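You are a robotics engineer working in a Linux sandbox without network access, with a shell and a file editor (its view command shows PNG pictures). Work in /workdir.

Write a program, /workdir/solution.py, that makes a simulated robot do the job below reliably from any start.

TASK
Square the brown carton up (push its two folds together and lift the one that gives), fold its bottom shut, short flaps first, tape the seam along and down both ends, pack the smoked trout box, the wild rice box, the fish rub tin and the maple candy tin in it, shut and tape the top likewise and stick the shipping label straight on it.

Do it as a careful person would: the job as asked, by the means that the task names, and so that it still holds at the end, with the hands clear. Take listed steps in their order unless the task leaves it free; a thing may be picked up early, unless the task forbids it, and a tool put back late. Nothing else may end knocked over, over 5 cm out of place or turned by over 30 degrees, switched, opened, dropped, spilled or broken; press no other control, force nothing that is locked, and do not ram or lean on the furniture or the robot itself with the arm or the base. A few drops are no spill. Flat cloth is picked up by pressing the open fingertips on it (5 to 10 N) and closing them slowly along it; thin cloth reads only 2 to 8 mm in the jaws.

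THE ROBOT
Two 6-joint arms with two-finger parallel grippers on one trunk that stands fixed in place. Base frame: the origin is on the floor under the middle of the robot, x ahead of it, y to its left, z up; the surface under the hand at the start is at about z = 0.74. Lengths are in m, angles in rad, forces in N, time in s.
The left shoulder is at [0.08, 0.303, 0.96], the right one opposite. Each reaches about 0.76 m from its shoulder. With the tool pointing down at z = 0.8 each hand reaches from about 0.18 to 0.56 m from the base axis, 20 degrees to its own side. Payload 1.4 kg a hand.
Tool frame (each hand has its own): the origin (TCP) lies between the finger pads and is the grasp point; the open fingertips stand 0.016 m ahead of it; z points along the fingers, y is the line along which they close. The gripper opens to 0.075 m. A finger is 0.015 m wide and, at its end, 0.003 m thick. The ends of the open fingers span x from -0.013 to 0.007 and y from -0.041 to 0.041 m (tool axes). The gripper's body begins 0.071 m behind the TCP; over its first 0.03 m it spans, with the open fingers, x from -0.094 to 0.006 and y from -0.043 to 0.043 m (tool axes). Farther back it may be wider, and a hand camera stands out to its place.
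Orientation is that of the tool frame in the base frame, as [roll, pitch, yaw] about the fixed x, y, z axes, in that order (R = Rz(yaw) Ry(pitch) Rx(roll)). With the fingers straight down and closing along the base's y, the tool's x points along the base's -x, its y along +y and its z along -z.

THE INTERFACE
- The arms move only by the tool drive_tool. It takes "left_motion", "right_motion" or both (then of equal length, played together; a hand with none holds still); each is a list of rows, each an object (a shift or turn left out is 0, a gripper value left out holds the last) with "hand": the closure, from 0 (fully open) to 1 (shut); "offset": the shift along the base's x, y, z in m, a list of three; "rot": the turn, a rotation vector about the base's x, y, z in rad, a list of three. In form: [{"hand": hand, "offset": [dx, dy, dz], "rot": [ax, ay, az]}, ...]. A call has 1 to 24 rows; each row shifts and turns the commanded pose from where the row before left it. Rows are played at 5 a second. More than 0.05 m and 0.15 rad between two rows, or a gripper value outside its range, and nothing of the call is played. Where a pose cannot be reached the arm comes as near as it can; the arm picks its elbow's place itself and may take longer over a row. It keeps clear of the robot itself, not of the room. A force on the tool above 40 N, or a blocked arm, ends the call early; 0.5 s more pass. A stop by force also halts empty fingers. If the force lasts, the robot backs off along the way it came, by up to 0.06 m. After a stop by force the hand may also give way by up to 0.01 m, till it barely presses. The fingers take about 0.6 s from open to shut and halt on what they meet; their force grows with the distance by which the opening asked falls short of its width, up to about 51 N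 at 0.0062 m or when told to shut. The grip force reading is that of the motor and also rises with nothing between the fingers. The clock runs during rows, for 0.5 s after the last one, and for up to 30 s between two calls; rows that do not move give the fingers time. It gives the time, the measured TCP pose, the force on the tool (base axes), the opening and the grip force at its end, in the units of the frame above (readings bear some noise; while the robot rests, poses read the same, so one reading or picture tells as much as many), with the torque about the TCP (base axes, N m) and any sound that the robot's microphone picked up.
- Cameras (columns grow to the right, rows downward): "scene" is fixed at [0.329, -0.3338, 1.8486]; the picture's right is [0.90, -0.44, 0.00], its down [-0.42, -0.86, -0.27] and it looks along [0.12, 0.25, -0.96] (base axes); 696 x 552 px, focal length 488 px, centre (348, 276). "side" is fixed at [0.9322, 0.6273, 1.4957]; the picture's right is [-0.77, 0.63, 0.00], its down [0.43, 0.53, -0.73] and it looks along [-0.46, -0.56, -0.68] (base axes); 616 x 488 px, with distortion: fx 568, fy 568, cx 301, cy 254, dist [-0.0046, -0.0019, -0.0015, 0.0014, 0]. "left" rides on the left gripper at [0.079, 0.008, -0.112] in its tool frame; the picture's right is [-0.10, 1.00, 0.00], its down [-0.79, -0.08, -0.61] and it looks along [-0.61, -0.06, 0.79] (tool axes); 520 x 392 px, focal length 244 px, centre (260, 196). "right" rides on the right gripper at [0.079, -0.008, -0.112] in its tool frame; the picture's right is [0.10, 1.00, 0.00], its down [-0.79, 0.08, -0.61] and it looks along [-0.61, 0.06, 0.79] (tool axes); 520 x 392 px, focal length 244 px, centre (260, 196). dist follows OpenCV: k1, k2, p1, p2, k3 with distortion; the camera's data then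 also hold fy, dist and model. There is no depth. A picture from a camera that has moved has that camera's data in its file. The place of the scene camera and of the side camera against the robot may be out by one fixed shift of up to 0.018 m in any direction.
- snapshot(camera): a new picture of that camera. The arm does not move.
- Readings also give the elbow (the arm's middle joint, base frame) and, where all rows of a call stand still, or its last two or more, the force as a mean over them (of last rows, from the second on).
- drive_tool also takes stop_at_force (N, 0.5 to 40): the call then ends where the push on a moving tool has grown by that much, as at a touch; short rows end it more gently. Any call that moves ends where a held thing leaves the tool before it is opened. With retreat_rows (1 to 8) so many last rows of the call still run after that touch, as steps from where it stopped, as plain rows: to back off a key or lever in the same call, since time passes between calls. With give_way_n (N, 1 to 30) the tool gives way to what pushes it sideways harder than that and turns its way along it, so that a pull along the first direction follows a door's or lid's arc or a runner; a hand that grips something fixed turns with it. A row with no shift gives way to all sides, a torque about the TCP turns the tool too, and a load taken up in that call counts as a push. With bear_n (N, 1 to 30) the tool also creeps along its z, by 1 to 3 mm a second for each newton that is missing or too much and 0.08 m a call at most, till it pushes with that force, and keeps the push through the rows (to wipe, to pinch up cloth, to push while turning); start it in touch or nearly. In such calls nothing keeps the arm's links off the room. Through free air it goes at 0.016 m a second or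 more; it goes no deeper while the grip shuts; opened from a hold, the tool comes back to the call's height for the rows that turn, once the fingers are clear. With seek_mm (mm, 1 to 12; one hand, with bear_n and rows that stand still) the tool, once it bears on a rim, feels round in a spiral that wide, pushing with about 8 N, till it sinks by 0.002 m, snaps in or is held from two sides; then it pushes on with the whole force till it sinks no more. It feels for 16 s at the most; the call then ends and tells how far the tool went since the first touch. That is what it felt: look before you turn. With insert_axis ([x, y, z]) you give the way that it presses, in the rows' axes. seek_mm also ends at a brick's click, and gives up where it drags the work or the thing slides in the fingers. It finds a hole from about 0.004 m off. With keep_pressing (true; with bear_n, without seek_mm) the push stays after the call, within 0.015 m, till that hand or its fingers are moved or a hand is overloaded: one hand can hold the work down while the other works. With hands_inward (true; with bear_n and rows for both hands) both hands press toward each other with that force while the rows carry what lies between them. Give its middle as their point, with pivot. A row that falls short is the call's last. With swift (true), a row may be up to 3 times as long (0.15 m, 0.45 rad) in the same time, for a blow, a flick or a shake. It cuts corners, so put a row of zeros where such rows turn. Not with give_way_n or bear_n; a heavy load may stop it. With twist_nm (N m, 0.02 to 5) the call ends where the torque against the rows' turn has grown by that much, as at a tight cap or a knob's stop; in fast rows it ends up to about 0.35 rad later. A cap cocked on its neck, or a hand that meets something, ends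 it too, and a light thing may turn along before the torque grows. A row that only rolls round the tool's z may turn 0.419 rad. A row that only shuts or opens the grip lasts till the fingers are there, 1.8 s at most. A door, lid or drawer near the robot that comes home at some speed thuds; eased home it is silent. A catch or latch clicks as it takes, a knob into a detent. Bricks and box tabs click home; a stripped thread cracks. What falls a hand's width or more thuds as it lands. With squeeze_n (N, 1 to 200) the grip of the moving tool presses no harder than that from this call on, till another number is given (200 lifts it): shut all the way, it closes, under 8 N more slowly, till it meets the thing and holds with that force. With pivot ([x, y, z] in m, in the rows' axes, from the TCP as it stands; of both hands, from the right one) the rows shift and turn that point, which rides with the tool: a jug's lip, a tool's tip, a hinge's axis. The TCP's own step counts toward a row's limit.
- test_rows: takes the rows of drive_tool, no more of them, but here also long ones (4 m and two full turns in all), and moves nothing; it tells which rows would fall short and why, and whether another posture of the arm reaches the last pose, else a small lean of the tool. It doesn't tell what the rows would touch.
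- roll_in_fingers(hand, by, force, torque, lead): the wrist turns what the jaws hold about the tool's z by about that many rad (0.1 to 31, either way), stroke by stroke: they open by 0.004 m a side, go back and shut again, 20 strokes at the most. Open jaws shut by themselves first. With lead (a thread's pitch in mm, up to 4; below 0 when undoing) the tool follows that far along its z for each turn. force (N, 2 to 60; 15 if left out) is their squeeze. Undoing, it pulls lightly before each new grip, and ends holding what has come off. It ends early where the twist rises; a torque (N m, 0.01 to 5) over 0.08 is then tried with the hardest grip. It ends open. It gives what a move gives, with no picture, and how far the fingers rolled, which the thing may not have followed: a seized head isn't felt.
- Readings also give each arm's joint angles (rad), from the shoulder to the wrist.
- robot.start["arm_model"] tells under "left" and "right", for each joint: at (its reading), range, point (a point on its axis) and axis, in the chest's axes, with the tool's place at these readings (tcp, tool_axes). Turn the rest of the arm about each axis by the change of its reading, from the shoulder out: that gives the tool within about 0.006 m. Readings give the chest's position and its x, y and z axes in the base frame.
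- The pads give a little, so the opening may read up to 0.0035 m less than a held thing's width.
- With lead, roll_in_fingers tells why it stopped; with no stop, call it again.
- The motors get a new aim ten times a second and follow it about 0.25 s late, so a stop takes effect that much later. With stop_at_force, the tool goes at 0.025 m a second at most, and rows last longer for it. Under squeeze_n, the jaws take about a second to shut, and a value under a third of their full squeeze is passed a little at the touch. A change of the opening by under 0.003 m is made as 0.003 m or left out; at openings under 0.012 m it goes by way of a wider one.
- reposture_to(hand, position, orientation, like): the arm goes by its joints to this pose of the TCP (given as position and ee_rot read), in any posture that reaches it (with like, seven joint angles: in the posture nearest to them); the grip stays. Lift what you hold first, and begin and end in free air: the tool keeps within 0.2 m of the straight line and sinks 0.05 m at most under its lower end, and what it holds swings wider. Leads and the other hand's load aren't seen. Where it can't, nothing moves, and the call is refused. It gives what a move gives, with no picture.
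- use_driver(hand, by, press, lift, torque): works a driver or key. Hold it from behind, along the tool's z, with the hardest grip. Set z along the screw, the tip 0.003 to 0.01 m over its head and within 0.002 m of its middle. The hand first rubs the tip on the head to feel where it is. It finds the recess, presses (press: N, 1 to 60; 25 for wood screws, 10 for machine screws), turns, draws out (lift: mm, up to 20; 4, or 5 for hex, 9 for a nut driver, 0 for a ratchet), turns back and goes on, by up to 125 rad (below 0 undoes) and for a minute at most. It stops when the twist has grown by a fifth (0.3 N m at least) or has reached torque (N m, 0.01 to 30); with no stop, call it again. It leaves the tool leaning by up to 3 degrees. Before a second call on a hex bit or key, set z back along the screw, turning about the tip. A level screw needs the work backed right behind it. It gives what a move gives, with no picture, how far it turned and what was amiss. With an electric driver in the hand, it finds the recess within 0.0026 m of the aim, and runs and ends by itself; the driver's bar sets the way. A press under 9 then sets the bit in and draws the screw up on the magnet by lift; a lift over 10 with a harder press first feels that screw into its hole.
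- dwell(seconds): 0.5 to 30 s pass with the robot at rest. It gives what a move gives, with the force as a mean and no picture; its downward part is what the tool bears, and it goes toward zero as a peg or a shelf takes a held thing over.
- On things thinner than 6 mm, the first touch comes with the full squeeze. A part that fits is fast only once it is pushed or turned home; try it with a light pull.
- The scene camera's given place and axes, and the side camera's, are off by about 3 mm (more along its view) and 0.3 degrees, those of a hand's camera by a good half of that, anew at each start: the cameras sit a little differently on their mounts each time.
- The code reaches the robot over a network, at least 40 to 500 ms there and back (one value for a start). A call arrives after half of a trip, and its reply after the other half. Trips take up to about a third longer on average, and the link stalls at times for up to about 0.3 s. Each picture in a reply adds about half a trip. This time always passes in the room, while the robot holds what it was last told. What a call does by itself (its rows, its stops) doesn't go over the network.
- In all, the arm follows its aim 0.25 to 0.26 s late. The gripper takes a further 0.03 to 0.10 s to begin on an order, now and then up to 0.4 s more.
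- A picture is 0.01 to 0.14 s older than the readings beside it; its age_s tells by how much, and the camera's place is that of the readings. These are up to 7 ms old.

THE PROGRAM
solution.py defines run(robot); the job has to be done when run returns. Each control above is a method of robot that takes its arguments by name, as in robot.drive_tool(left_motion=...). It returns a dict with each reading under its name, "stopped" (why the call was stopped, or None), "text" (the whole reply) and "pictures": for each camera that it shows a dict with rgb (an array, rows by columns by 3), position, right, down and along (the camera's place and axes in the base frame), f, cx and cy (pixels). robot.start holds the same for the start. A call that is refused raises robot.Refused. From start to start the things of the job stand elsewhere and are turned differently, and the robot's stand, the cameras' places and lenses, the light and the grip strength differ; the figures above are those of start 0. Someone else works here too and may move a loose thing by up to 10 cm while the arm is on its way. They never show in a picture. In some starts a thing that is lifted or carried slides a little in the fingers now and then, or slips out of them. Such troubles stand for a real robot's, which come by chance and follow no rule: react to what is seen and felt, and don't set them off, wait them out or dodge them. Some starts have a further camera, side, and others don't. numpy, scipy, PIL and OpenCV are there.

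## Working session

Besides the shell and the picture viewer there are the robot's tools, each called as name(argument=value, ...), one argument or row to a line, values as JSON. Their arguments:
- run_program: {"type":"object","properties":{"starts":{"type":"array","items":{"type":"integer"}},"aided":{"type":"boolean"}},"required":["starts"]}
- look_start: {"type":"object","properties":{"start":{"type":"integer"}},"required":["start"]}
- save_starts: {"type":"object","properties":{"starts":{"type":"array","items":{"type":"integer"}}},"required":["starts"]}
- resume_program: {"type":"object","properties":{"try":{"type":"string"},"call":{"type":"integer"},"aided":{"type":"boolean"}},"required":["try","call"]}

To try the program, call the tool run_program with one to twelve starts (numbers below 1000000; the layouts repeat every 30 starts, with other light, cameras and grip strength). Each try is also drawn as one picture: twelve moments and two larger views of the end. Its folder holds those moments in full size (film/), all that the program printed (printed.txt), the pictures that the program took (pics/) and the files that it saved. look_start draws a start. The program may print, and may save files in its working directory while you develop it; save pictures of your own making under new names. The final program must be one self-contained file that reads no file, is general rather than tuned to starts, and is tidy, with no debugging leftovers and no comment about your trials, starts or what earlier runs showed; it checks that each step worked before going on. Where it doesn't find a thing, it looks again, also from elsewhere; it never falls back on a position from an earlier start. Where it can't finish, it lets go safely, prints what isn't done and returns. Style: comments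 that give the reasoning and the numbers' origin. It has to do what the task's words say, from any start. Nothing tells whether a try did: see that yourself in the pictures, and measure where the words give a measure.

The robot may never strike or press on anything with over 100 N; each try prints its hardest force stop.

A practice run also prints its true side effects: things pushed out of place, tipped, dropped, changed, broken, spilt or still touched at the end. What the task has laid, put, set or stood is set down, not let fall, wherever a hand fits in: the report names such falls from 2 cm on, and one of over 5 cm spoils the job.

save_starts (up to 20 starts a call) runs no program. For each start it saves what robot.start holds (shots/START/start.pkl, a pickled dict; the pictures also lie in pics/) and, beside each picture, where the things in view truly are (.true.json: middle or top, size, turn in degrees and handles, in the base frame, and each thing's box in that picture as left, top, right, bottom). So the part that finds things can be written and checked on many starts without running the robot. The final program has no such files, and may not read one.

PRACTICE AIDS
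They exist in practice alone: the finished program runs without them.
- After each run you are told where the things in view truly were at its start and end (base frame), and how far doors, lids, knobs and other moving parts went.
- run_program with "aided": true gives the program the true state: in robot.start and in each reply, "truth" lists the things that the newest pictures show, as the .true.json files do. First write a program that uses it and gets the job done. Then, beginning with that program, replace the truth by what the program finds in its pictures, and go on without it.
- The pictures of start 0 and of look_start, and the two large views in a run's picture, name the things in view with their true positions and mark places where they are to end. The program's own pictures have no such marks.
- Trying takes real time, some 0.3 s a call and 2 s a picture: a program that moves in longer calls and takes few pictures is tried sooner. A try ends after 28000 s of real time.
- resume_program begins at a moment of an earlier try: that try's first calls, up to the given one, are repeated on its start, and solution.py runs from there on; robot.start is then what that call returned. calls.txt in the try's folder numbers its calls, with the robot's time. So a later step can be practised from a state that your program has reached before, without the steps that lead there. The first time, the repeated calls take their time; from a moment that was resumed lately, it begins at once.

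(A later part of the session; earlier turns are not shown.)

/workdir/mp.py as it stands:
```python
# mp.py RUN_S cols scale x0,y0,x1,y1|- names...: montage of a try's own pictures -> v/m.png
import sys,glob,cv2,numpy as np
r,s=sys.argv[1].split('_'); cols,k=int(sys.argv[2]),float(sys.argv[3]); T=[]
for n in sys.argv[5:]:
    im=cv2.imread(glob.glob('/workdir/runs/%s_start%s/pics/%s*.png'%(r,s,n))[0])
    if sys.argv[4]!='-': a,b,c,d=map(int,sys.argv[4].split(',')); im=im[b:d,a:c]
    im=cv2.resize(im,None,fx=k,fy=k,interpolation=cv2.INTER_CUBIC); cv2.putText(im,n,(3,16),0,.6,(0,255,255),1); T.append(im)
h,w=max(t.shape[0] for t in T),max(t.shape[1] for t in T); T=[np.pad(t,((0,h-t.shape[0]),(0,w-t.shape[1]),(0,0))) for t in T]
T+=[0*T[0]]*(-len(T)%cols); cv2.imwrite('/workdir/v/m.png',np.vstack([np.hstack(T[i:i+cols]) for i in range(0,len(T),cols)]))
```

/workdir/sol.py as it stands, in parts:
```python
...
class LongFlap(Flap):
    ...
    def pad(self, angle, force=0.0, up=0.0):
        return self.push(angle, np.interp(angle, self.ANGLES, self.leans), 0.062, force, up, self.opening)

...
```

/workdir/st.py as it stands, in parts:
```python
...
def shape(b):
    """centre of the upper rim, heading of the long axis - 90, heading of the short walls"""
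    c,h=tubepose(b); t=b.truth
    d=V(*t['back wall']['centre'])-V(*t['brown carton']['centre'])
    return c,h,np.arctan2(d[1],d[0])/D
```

```bash
cd /workdir; sed -n 1412,1500p solution.py; sed -n 2250,2306p solution.py; sed -n 385,470p runs/124_start1032/calls.txt | tr '\n' ';'
```

```text
def look_at_goods(rig, bench):
    rig.park(*SIDE)
    view = rig.look()
    for good, last in bench.goods.items():
        bench.goods[good] = find(rig, good.name, lambda v: spot_good(v, good, bench.gun), "left", [last.p], view)


def take_good(rig, bench, good, hold):
    """Grip the good where it was last seen and lift it; say whether that worked."""
    arm, place = rig.left, bench.goods[good]
    p, R = tool_on(good, place, hold)
    over = p - R[:, 2] * 0.05 + Z * 0.03
    rig.travel(left=arm.swing(arm.raised(at_height(over, 0.95), R, 0)) + [arm.raised(over, R)])
    rig.settle("left")
    if not still_there(rig, shape_of(good), place, "left"):
        pass
    elif not rig.reach(left=[arm.raised(p - R[:, 2] * 0.02 + Z * 0.015, R), Way(p, R)]):
        arm.barred.append((p, R))
    else:
        rig.move(left=Way(grip=1))
        if has_good(rig, good):
            arm.carry(place.p, 1.0)  # each weighs about 4 oz
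            arm.origin = (p, R)
            rig.move(left=[arm.raised(over, R), arm.raised(at_height(over, 0.88), R)], step=0.02)
            if has_good(rig, good):
                return True
        let_go(rig, "left", 0.075)
    rig.move(left=arm.rise(0.95))
    return False


def has_good(rig, good):
    return -0.006 < rig.left.opening - good.width < 0.003


def lay_flat(rig, bench, good):
    """A good that slips from the fingers may land on its side or end. A push at its top tips it back."""
    arm = rig.left
    for _ in range(3):
        rig.park(*SIDE)
        above = rig.look()
        seen = find(rig, good.name, lambda v: spot_good(v, good, bench.gun, postures(good)), "left",
                    [bench.goods[good].p], above)
        rig.travel(left=arm.swing(lookout_over("left", seen.p)) + [Way(), Way()])
        tall, place = posture_of([above, rig.look("left")], good, seen.p)
        bench.goods[good] = place
        if tall < good.height + 0.005:
            return
        gaps = np.minimum(bench.gaps(bench.solids_of_goods(but=good)), bench.inside)
        lands_on = [(x, 0, good.width / 2) for x in (0.04, tall - 0.01)]
        heading = max(place.heading + 90, place.heading - 90, key=lambda h: room(gaps, place.p, h, lands_on))

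        def fingertips(along, over_top):
            p = place.p + ahead(heading) * along + Z * (tall + over_top)
            R = arm.leaned(p + Z * 0.016, down(heading_of(p - shoulder("left"))))
            return Way(tip_at(p, R), R, 1)

        # It is past its balance once the fingertips are over its far lower edge.
        behind, beyond = -good.height / 2 - 0.025, good.height / 2 + 0.02
        rig.move(left=[fingertips(behind, 0.1), fingertips(behind, 0.02)])
        rig.settle("left")
        rig.move(left=[fingertips(behind, -0.012), fingertips(0, -0.012), fingertips(beyond, -0.007)], step=0.01)
        rig.move(left=arm.rise(0.95))


def set_goods_aside(rig, bench, keep_out):
    """Move each good that is in the way, or that cannot be packed from where it lies."""
    for _ in range(14):
        look_at_goods(rig, bench)
        awkward = [good for good, place in bench.goods.items()
                   if room(keep_out, place.p, place.heading, discs_of(good)) < -0.005
                   or not best_hold(rig.left, bench, good, place, True)]
        if not awkward:
            return
        # The nearest first: a steep hand reaching past them would touch them with its camera.
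        awkward.sort(key=lambda good: norm(bench.goods[good].p - shoulder("left")))
        holds = [(good, best_hold(rig.left, bench, good, bench.goods[good], False)) for good in awkward]
        good, hold = next((pair for pair in holds if pair[1]), holds[0])
        if not hold:
            raise Failed(f"the {good.name} is out of reach")
        goal = spot_for(rig.left, bench, good, hold, keep_out)
        if (take_good(rig, bench, good, hold)
                and set_down(rig, "left", *tool_on(good, goal, hold._replace(yaw=0)), 0.075, over=0.1)):
            bench.goods[good] = goal
        else:
            lay_flat(rig, bench, good)
    raise Failed("the goods could not be set aside")




def put_inside(rig, bench, good):
    """Say whether the good was still in the hand to be put in."""
    arm = rig.left
    across, along, height, yaw, roll = PLACES_INSIDE[good]
    for _ in range(3):
        box = Box(bench.carton, RIM_UPRIGHT)
        p, R = at_height(box.at(across, along), height), down(box.heading + yaw, 0, roll)
        # Carried level, as it was taken, so that its far end clears the flaps.
        over = arm.raised(at_height(p, 0.98), down(box.heading + yaw, PACKING_HOLDS[good][0], roll))
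        rig.move(left=[arm.rise(0.98), over], step=0.04, swivel=0.14)
        if still_there(rig, standing(RIM_UPRIGHT, (0,) * 4), bench.carton):
            break
        rig.park("left")
        bench.carton, _ = see_open(rig, bench.carton, RIM_UPRIGHT)
    else:
        raise Failed("the carton does not stay put")
    rig.settle("left")
    if not has_good(rig, good):
        let_go(rig, "left", 0.075)
        return False
    rig.move(left=[arm.raised(at_height(p, 0.92), R), arm.raised(at_height(p, 0.87), R)], step=0.02)
    rig.settle("left")
    rig.move(left=[Way(p + Z * 0.02, R), Way(p, R)], step=0.012)
    let_go(rig, "left", good.width + 0.013)
    rig.move(left=[arm.raised(at_height(p, 0.88), R), over])
    return True


def is_packed(rig, bench, good, released):
    """A good that was let go in the carton may be hidden there; one that slipped has to be seen in it."""
    rig.park("left")
    seen = spot_good(rig.look(), good, bench.gun, None if released else postures(good))
    return footprint(put(shut(TABLE), bench.carton))[tuple(cells(seen.p))] if seen else released


def pack(rig, bench):
    carry_by_flaps(rig, bench, RIM_UPRIGHT, PACK_AT)
    rig.move(left=Way(grip=0.5), right=Way(grip=0.5))
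    rig.move(**{hand: arm.rise(1.0) for hand, arm in rig.arms.items()})
    rig.park(*SIDE)
    for good in list(bench.goods):
        for _ in range(4):
            set_goods_aside(rig, bench, GRID[..., 1] - GOODS_FROM_Y + 0.05)
            bench.carton, _ = see_open(rig, bench.carton, RIM_UPRIGHT)
            hold = best_hold(rig.left, bench, good, bench.goods[good], True)
            released = take_good(rig, bench, good, hold) and put_inside(rig, bench, good)
            if is_packed(rig, bench, good, released):
                del bench.goods[good]
                break
            lay_flat(rig, bench, good)
        else:
            raise Failed(f"the {good.name} could not be packed")


# ---------------------------------------------------------------- the label
385 755.3 s snapshot;386 755.7 s snapshot;387 756.3 s snapshot;388 760.9 s drive_tool;389 761.8 s drive_tool;390 762.8 s drive_tool;391 763.0 s snapshot;392 764.7 s drive_tool;393 768.4 s drive_tool;394 768.6 s snapshot;395 769.0 s snapshot;396 772.6 s drive_tool;397 772.8 s snapshot;398 776.0 s drive_tool;399 776.2 s snapshot;400 776.8 s snapshot;401 781.7 s drive_tool;402 782.6 s drive_tool;403 784.6 s drive_tool;404 785.7 s drive_tool;405 786.6 s drive_tool;406 788.2 s drive_tool;407 790.2 s drive_tool;408 793.5 s drive_tool;409 793.7 s snapshot;410 794.8 s drive_tool;411 796.8 s drive_tool;412 797.7 s drive_tool;413 798.7 s drive_tool;414 800.4 s drive_tool;415 801.3 s drive_tool;416 802.5 s drive_tool;417 804.6 s drive_tool;418 810.0 s drive_tool;419 810.2 s snapshot;420 810.6 s snapshot;421 811.1 s snapshot;422 814.6 s drive_tool;423 815.6 s drive_tool;424 816.5 s drive_tool;425 816.8 s snapshot;426 818.8 s drive_tool;427 819.8 s drive_tool;428 820.8 s drive_tool;429 822.7 s drive_tool;430 824.4 s drive_tool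;431 828.3 s drive_tool;432 828.5 s snapshot;433 829.6 s drive_tool;434 831.6 s drive_tool;435 832.5 s drive_tool;436 834.4 s drive_tool;437 835.4 s drive_tool;438 836.5 s drive_tool;439 838.8 s drive_tool;440 844.4 s drive_tool;441 846.7 s drive_tool;442 846.9 s snapshot;443 847.3 s snapshot;444 847.7 s snapshot;445 853.0 s drive_tool;446 853.9 s drive_tool;447 854.8 s drive_tool;448 855.1 s snapshot;449 857.1 s drive_tool;450 858.9 s drive_tool;451 859.8 s drive_tool;452 861.1 s drive_tool;453 863.0 s drive_tool;454 867.4 s drive_tool;455 867.6 s snapshot;456 868.0 s snapshot;457 871.6 s drive_tool;458 871.8 s snapshot;459 875.0 s drive_tool;460 875.2 s snapshot;461 875.7 s snapshot;462 881.7 s drive_tool;463 882.7 s drive_tool;464 883.6 s drive_tool;465 883.8 s snapshot;466 885.8 s drive_tool;467 886.8 s drive_tool;468 887.7 s drive_tool;469 889.3 s drive_tool;470 891.1 s drive_tool;
```

```bash
cd /workdir; ./py mp.py 124_1032 4 0.62 - 425 429 432 433 435 437 438 447 457 458 482 486 493 494 496 498 499 503 510 522
```

```text
(no output)
```

View /workdir/v/m.png

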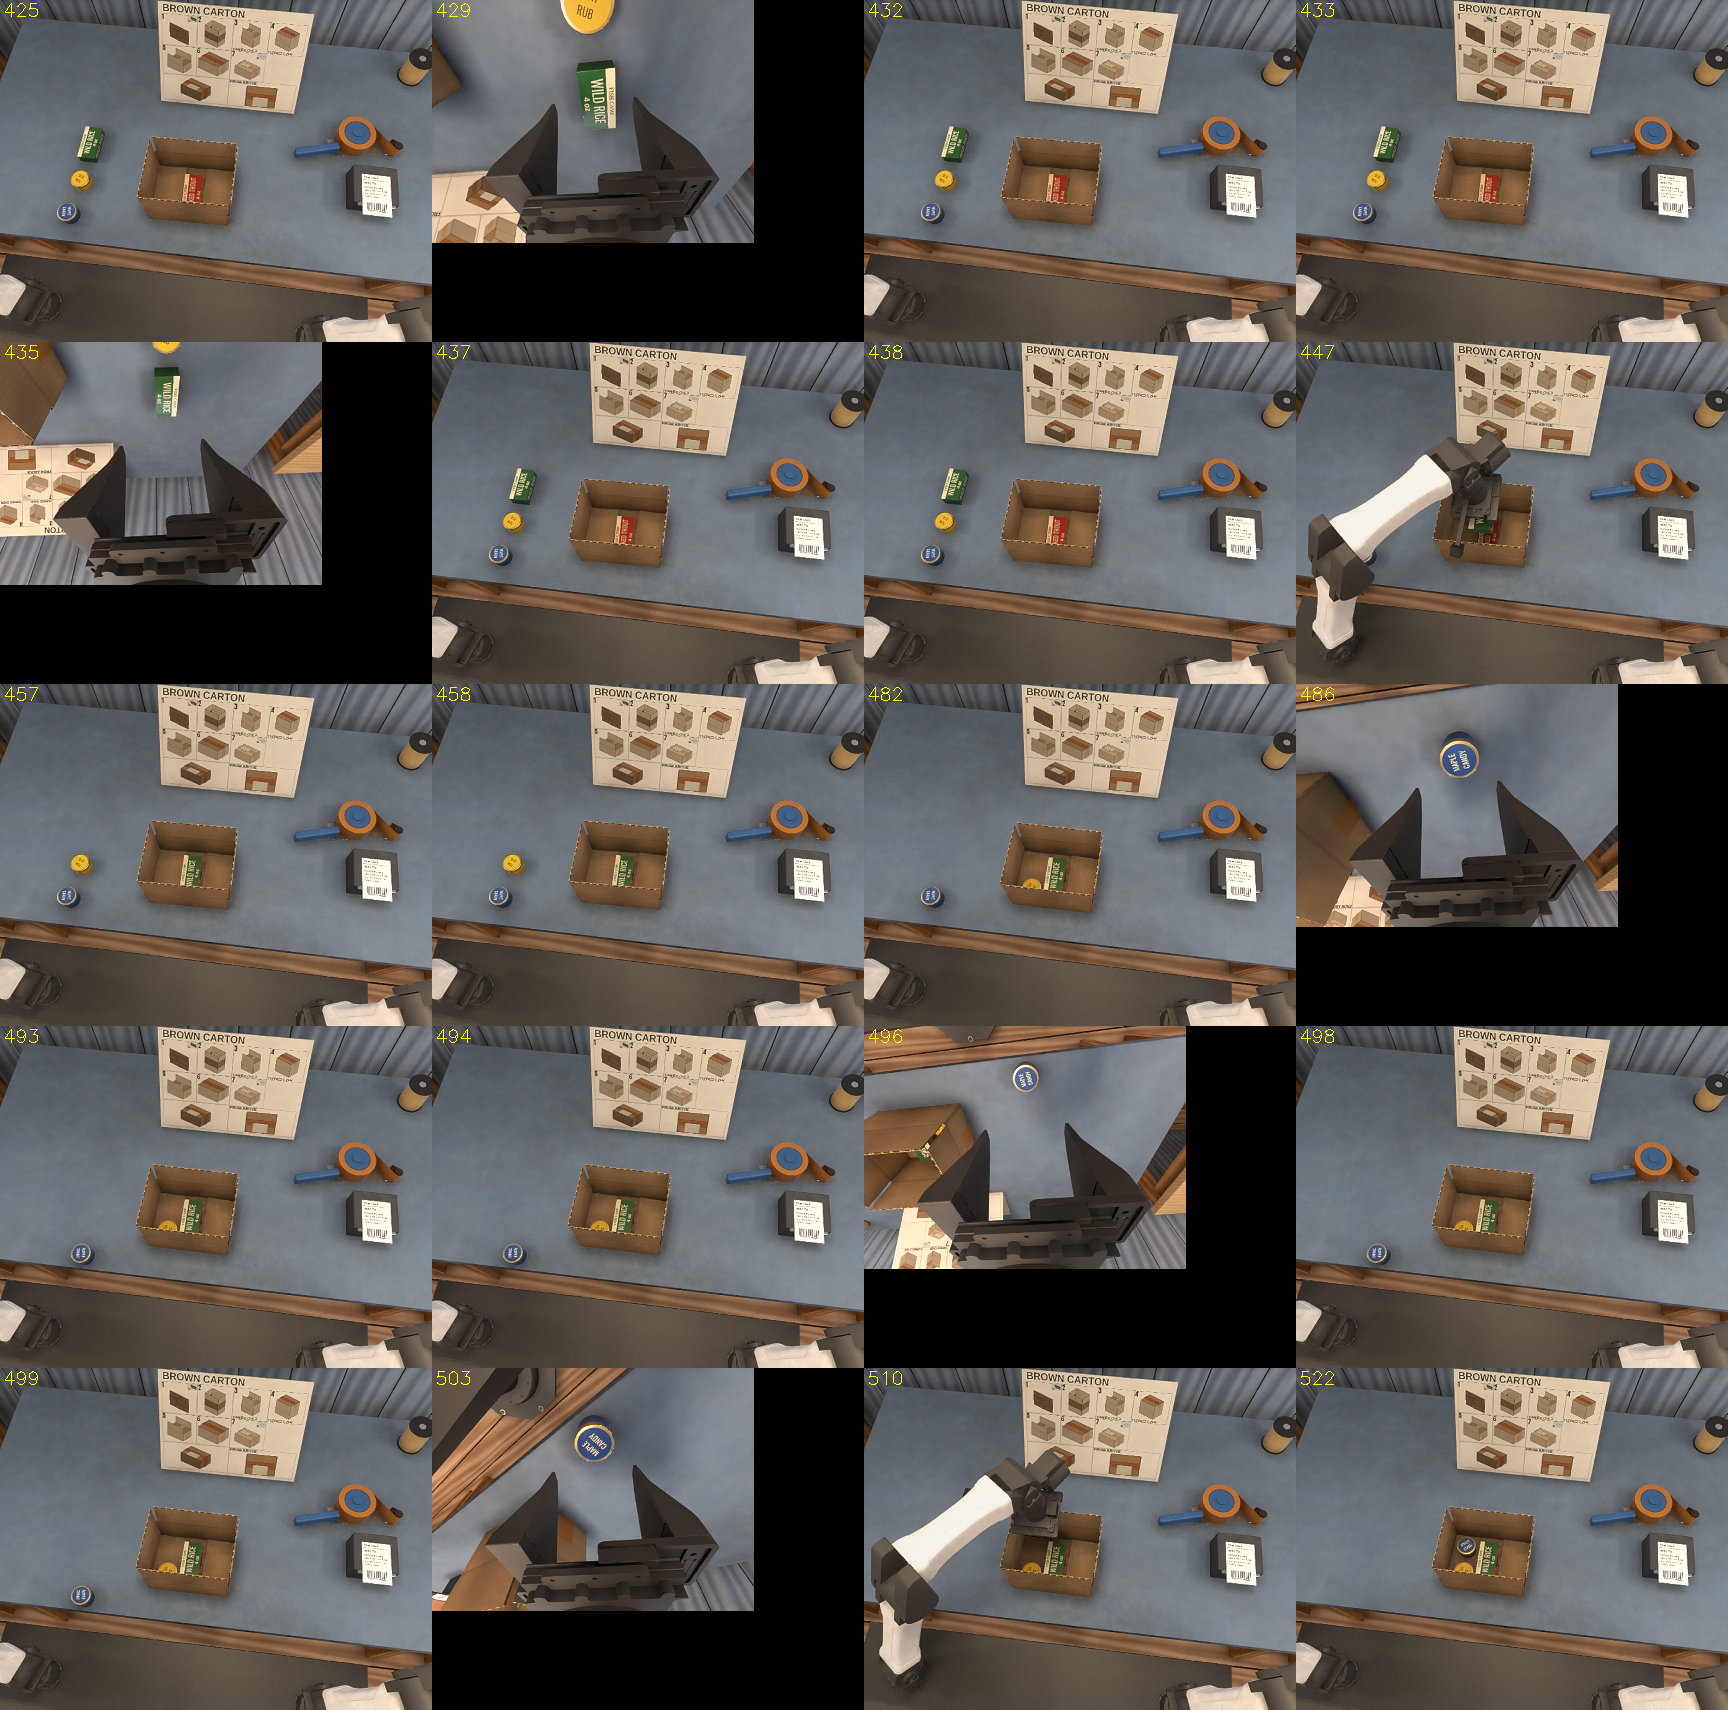

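```bash
cd /workdir; ./py mp.py 124_1034 5 0.5 - 135 137 144 157 159 161 401 403 405 407 422 424 426 430 435 443 466 468 475 484; cp v/m.png v/m1034.png; ./py mp.py 124_1048 5 0.5 - 136 138 145 158 160 163 165 412 414 417 419 423 438 440 443 445 449 465 467 469 472 479 487 493 509; cp v/m.png v/m1048.png; for s in 1020 1022 1025 1028 1029 1032 1034 1039 1041 1043 1046 1048; do echo "== $s"; ls runs/124_start$s/pics/*.png | xargs -n1 basename | sed 's/.png//' | awk -F_ '$1>56{printf "%s ", substr($2,1,1)}'; echo; done
```

```text
== 1020
s s r s s l s l s s s s s s s s s s s s s s s r r r r r s s l r s s s s s s l s s s s l s s s s l s s s s l s s s s s s s s s r r r r r s s l r s s s r s s s s s r s 
== 1022
s s r s s l s l s l s s s s s s s s s s s s s s s r r r r r s s l r s s s s s s l s s s s l s s s s l s s s s l s s s s s s s s s r r r r r s s l r s s s r s s s s s r s 
== 1025
s s r s s l s l s l s l s s s s s s s s s s s s s s s r r r r r s s l r s s s s s s l s s s s l s s s s l s s s s l s s s s s s s s s r r r r r s s l r s s s r s s s s s r s 
== 1028
s s r s s l s l s l s s s s s s s s s s s s s s s r r r r r s s l r s s s s s s l s s s s l s s s s l s s s s l s s s s s s s s s r r r r r s s l r s s s r s s s s s r s 
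== 1029
s s r s s l s l s s s s s s s s s s s s s s s r r r r r s s l r s s s s s s l s s s s l s s s s l s s s s l s s s s s s s s s r r r r r s s l r s s s r s s s s s r s 
== 1032
s s r s s r s s l s l s l s s s s s s s s s s s s s s s r r r r r s s l r s s s s s s l s s s s l s s l s s s s s s l s s s s l s s l s s l s s s s s s s s s r r r r r s s l r s s s r s s s s s r s 
== 1034
s s r s s l s l s l l s l l s l s s s s s s s s s s s s s s r r r r r s s l r s s s s s l s l s s s l s l s s s s l s s s s l s s s s s s s s s r s r r r r r s s l r s s s r s s s s s r s 
== 1039
s s r s s l s s s s s s s s s s s s s s s r r r r r s s l r s s s s s s l s s s s l s s s s l s s s s l s s l s l s s l s s s s s s s s s r r r r r s s l r s s s r s s s s s r s 
== 1041
s s r s s l s l s s s s s s s s s s s s s s s s s s s r r r r r s s l r s s s s s s l s s s s l s s s s l s s s s l s s s s s s s s s r r r r r s s l r s s s r s s s s s r s 
== 1043
s s r s s l s l s s s s s s s s s s s s s s s r r r r r s s l r s s s s s s l s s s s l s s s s l s s s s l s s s s s s s s s r r r r r s s l r s s s r s s s s s r s 
== 1046
s s r s r s l s s s s s s s s s s s s s s s r r r r r r s s l r s s s s s s l s s s s l s s s s l s s s s l s s s s s s s s s r r r r r r s s l r s s s r s s s s s r r s 
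== 1048
s s r s s l s l s l l s l l s l l s s s s s s s s s s s s s s r r r r r s s l r s s s s s l l s l s s s l l s l s s s l s l s s s s l s s s s s s s s s r r r r r s s l r s s s r s s s s s r s 
```

View /workdir/v/m1034.png

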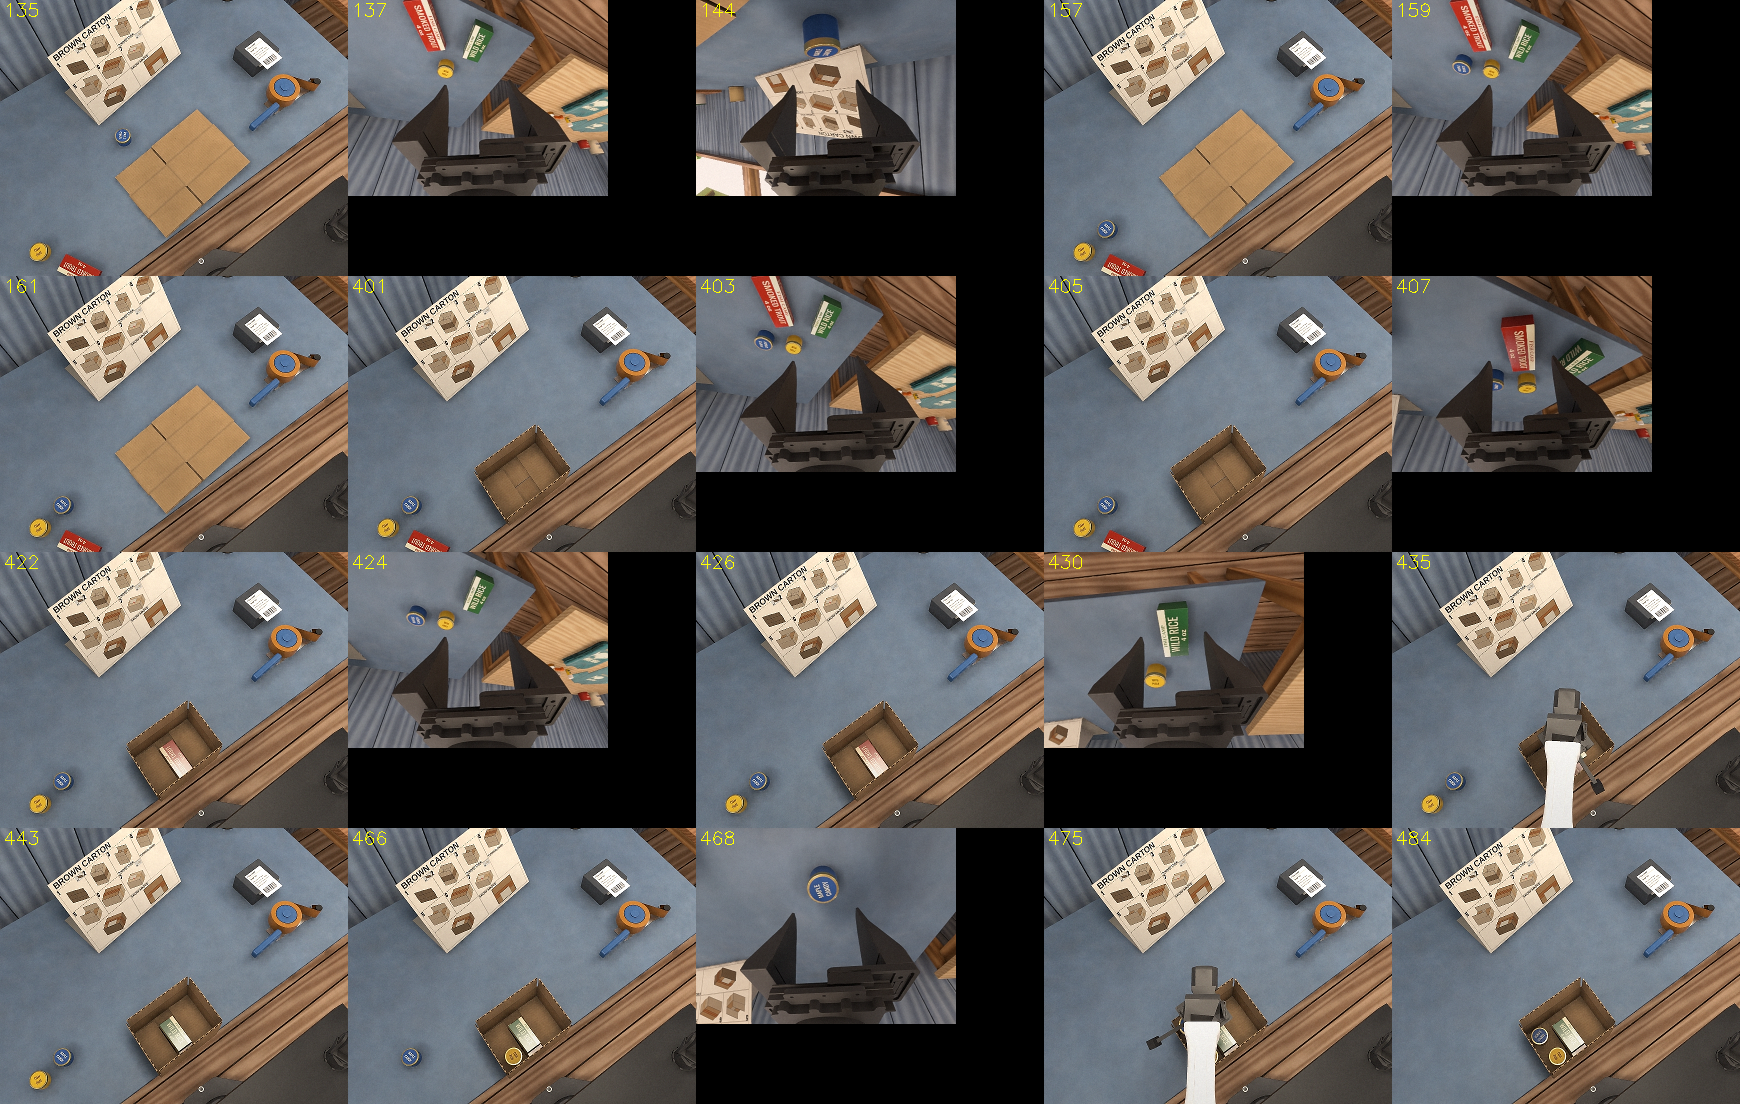

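View /workdir/v/m1048.png

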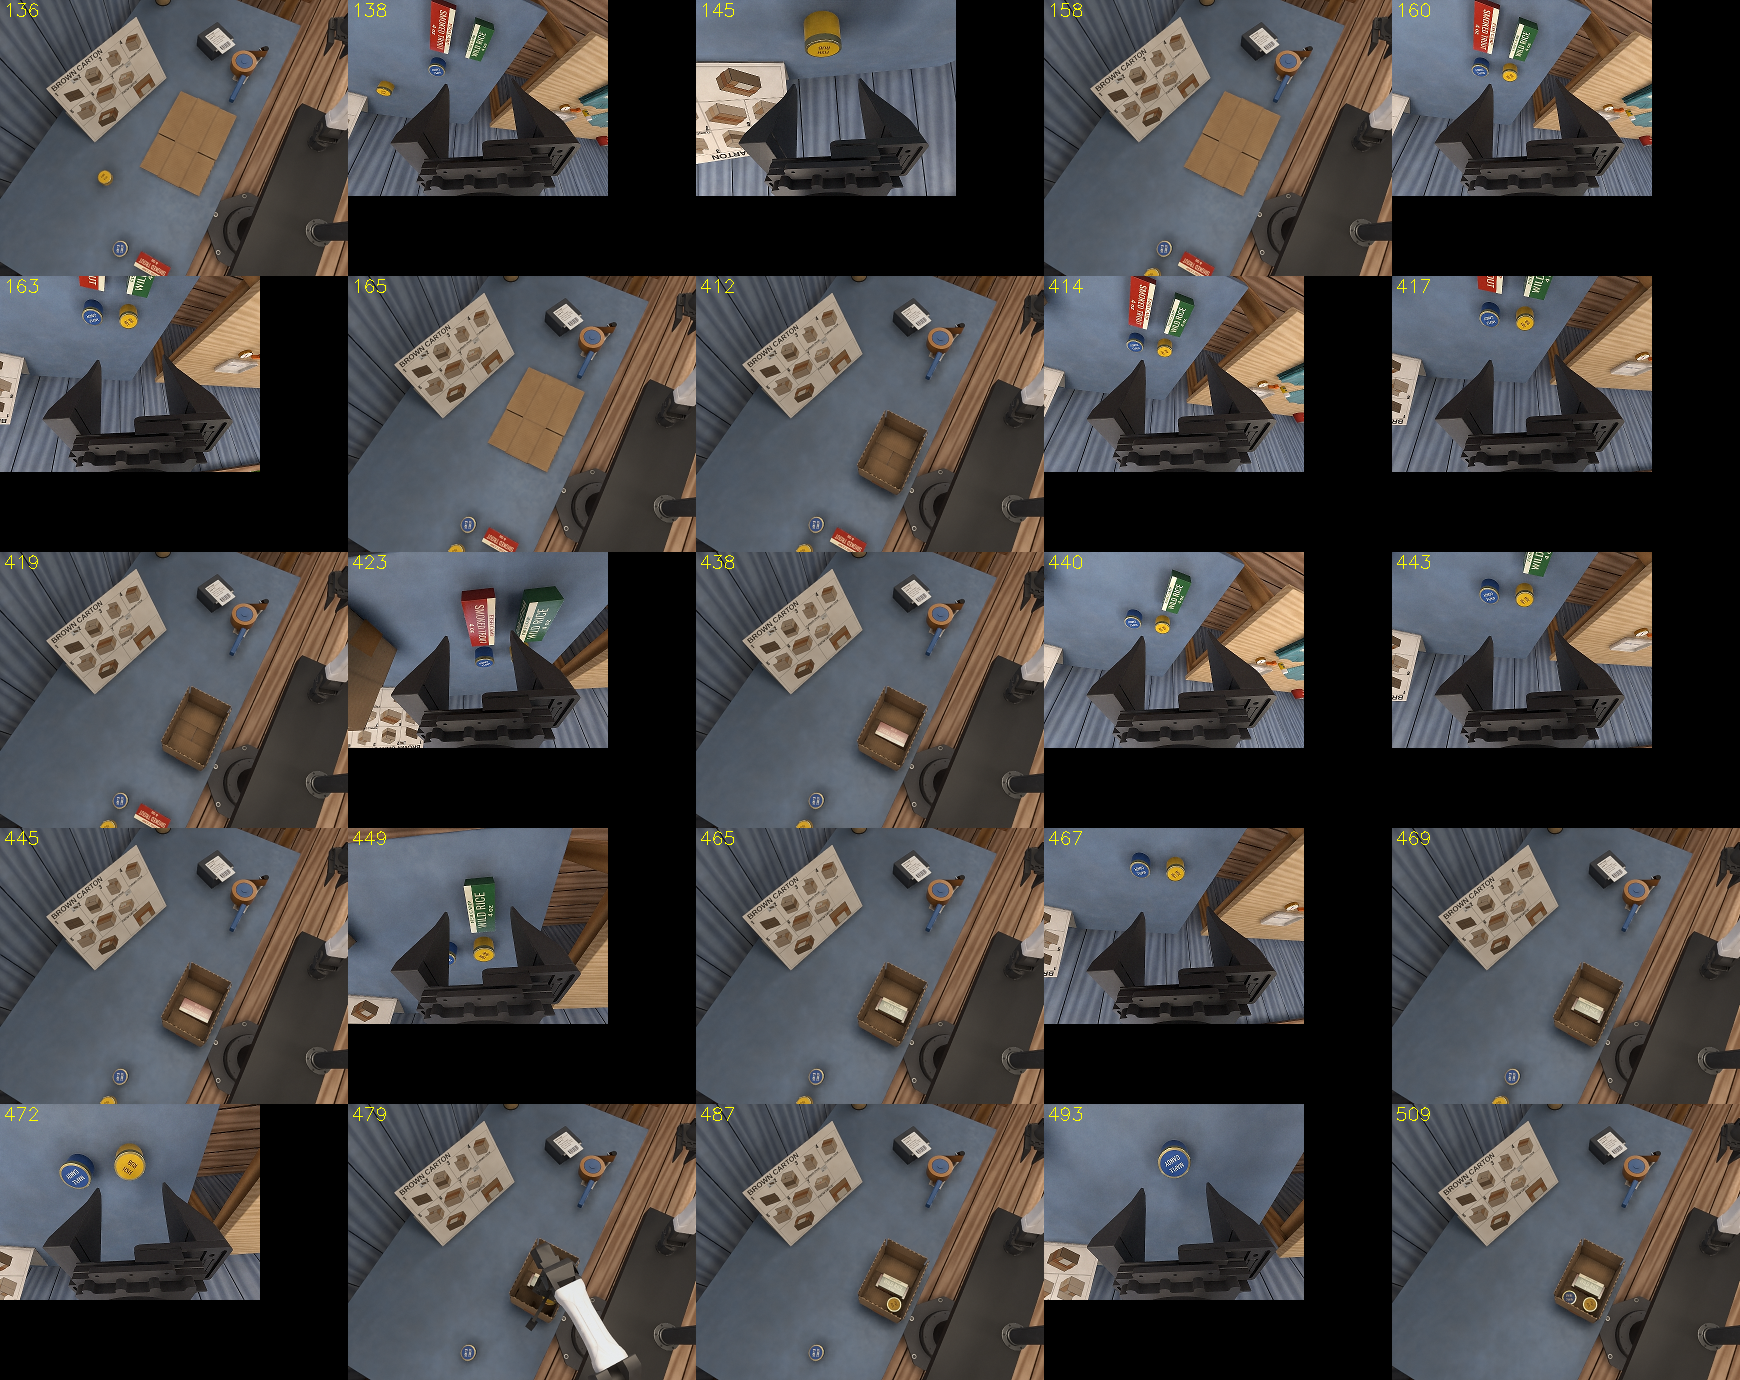

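```bash
cd /workdir; for s in 1039 1046; do ls runs/124_start$s/pics/*.png | xargs -n1 basename | sed 's/.png//' | awk -F_ '$1>56{printf "%s ", $0}'; echo; done; sed -n 1328,1410p solution.py; sed -n 2007,2054p solution.py
```

```text
059_scene 060_scene 062_right 077_scene 078_scene 080_left 093_scene 094_scene 097_scene 104_scene 109_scene 130_scene 131_scene 137_scene 154_scene 159_scene 185_scene 205_scene 224_scene 229_scene 230_scene 233_right 237_right 239_right 274_right 289_right 298_scene 299_scene 302_left 303_right 307_scene 313_scene 326_scene 329_scene 339_scene 340_scene 342_left 347_scene 355_scene 356_scene 357_scene 361_left 367_scene 374_scene 375_scene 376_scene 380_left 387_scene 396_scene 397_scene 398_scene 402_left 411_scene 412_scene 414_left 416_scene 418_left 429_scene 430_scene 433_left 438_scene 447_scene 448_scene 453_scene 477_scene 496_scene 514_scene 518_scene 519_scene 522_right 526_right 528_right 561_right 577_right 586_scene 587_scene 590_left 591_right 595_scene 596_scene 597_scene 599_right 605_scene 606_scene 622_scene 623_scene 630_scene 633_right 645_scene 
059_scene 060_scene 064_right 081_scene 083_right 085_scene 089_left 102_scene 103_scene 109_scene 116_scene 120_scene 141_scene 142_scene 147_scene 164_scene 168_scene 192_scene 211_scene 230_scene 235_scene 236_scene 238_right 242_right 246_right 249_right 283_right 299_right 309_scene 310_scene 313_left 314_right 318_scene 323_scene 336_scene 340_scene 350_scene 351_scene 355_left 360_scene 369_scene 370_scene 371_scene 373_left 378_scene 388_scene 389_scene 390_scene 392_left 398_scene 409_scene 410_scene 411_scene 414_left 421_scene 430_scene 431_scene 435_scene 458_scene 477_scene 495_scene 500_scene 501_scene 503_right 507_right 511_right 513_right 546_right 564_right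 573_scene 574_scene 577_left 578_right 582_scene 583_scene 584_scene 588_right 594_scene 595_scene 614_scene 615_scene 622_scene 624_right 627_right 637_scene 
def take_gun(rig, bench, goal=None):
    """Grip the gun and lift it: for taping, or in a way that can also lay it at a goal."""
    arm, reached, pitch = rig.right, True, 0
    for _ in range(6):
        rig.park("right")
        bench.gun = find(rig, "tape gun", spot_gun, "right", [bench.gun.p])
        if goal:
            pitch, _ = carrying_pitch(arm, bench.gun, goal)
            hold = gun_hold(bench.gun, False, pitch)
            if arm.margin(*hold) < (-0.05 if reached else 0.04):  # the limits are not known better than that
                drag_gun(rig, bench)
                continue
        else:
            if not taping_hold(arm, bench.gun) or not (reached or lies_at(bench.gun, bench.stand)):
                move_gun(rig, bench, bench.stand)
            hold = taping_hold(arm, bench.gun)
            if not hold:  # it has been moved again
                continue
        p, R = hold
        rig.travel(right=arm.swing(arm.raised(p + Z * 0.17, R, closure(0.055))) + [arm.raised(p + Z * 0.07, R)])
        rig.settle("right")
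        if still_there(rig, GUN_SHAPE, bench.gun, "right") and (reached := rig.reach(right=Way(p, R))):
            rig.move(right=Way(grip=1))
            if has_gun(rig):
                arm.carry(at_height(bench.gun.p, GUN_AXIS) + turn(Z, bench.gun.heading) @ GUN_MASS, GUN_WEIGHT)
                arm.origin = hold
                rig.move(right=[arm.raised(p + Z * 0.04, R), arm.raised(p + Z * 0.14, R)], step=0.02)
                if has_gun(rig):
                    return pitch
            let_go(rig, "right", 0.055)
        rig.move(right=arm.rise(0.95))
    raise Failed("the tape gun could not be taken")


def has_gun(rig):
    return 0.017 < rig.right.opening < 0.028  # its handle is 0.024 wide, and the pads give


def let_go(rig, hand, opening):
    """Take the weight off the arm first, or it would spring up as the fingers open."""
    arm = rig.arms[hand]
    arm.load, arm.contact, arm.origin = (ZERO, 0.0), FINGERTIPS, None
    rig.move(**{hand: Way(push=ZERO)})
    rig.move(**{hand: Way(grip=closure(opening))})


def set_down(rig, hand, p, R, opening, over=0.14):
    """Lower what the hand holds to the pose p, R, let go and withdraw. Say whether it got there."""
    arm = rig.arms[hand]
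    try:
        # A thing that has tilted in the fingers lands early, and rights itself in jolts.
        rig.move(**{hand: [arm.raised(p + Z * over, R), arm.raised(p + Z * 0.03, R)]}, jolts=4)
        rig.settle(hand)
        if arm.opening > 0.01:
            rig.move(**{hand: Way(p - Z * 0.002, R)}, step=0.012, jolts=2)
    except Stopped:
        if norm(arm.p - p) > 0.05:  # any nearer, it has slid out of the fingers a little and is down already
            raise
    held = arm.opening > 0.01
    let_go(rig, hand, opening)
    rig.move(**{hand: [arm.raised(p + Z * 0.05, R), arm.raised(p + Z * 0.17, R)]})
    return held


def lies_at(place, goal):
    return norm(place.p - goal.p) < 0.02 and abs(wrap(place.heading - goal.heading)) < 8


def move_gun(rig, bench, goal):
    for _ in range(3):
        pitch = take_gun(rig, bench, goal)
        set_down(rig, "right", *gun_hold(goal, False, pitch), 0.055)
        rig.park("right")
        bench.gun = find(rig, "tape gun", spot_gun, "right", [goal.p])
        if lies_at(bench.gun, goal):
            return
    raise Failed("the tape gun could not be laid in its place")


def lay_gun_ready(rig, bench):
    bench.stand = bench.gun_stand(rig.right)
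    move_gun(rig, bench, bench.stand)

def beside_carton(bench):
    return gun_at(Box(bench.carton, 0.9), -0.33, 0, 60)


def fetch_gun(rig, bench):
    """Bring the gun upright beside the carton and return its seat. A gun that sits askew is taken anew."""
    def straight_seat():
        seat = has_gun(rig) and gun_seat(rig)
        return seat if seat and abs(seat[1]) < 10 else None

    stops = rig.stops
    for _ in range(4):
        if rig.stops > stops:  # a stop takes the press off the left hand, too
            raise Stopped("the seam has to be held anew")
        take_gun(rig, bench)
        if not straight_seat():  # it is not carried any higher like that
            set_down(rig, "right", *rig.right.origin, 0.055)
            continue
        rig.right.contact = down(180).T @ (ROLLER - X * TAPING_GRIP)
        rig.move(right=beside_carton(bench), step=0.02, swivel=0.08)
        if seat := straight_seat():
            return seat
        lay_gun_down(rig, bench)
    raise Failed("the tape gun does not sit straight in the fingers")


def feel_slide(rig, bench):
    """How far the gun has slid out of the fingers: the hand is that much too high when the roller meets the table."""
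    p, R = gun_at(Box(bench.carton, TABLE), -END_WALL - 0.05, ROLLER_RADIUS, 90)[:2]
    rig.move(right=Way(p + Z * 0.16, R))
    for up in np.arange(0.1, -0.03, -0.02):
        rig.move(right=Way(p + Z * up, R), step=0.01)
        if rig.right.lag()[2] > 0.015:
            break
    slide = max(rig.right.pose()[0][2] - p[2], 0)
    rig.move(right=[Way(p + Z * 0.16, R), beside_carton(bench)])
    return slide


def lay_gun_down(rig, bench):
    """From beside the carton. However the gun sits in the fingers, it is to lie on its stand."""
    if has_gun(rig):
        p, R = gun_hold(bench.stand, True)
        set_down(rig, "right", p - R[:, 0] * (0 if gun_seat(rig) else feel_slide(rig, bench)), R, 0.055, over=0.16)
    else:
        let_go(rig, "right", 0.055)
```

```bash
cd /workdir; ./py mp.py 124_1039 4 0.55 - 398 402 411 412 414 416 418 429 430 433 438 447; cp v/m.png v/a.png; ./py mp.py 124_1034 4 0.55 - 554 559 570 574; cp v/m.png v/b.png; ./py mp.py 124_1032 4 0.55 - 059 063 079 084; cp v/m.png v/c.png;  ./py mp.py 124_1046 4 0.55 - 236 238 242 246; cp v/m.png v/d.png; ./py -c "
import cv2,numpy as np
T=[cv2.imread('/workdir/v/%s.png'%n) for n in 'abcd']; w=max(t.shape[1] for t in T)
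cv2.imwrite('/workdir/v/m.png',np.vstack([np.pad(t,((0,0),(0,w-t.shape[1]),(0,0))) for t in T]))"
```

```text
(no output)
```

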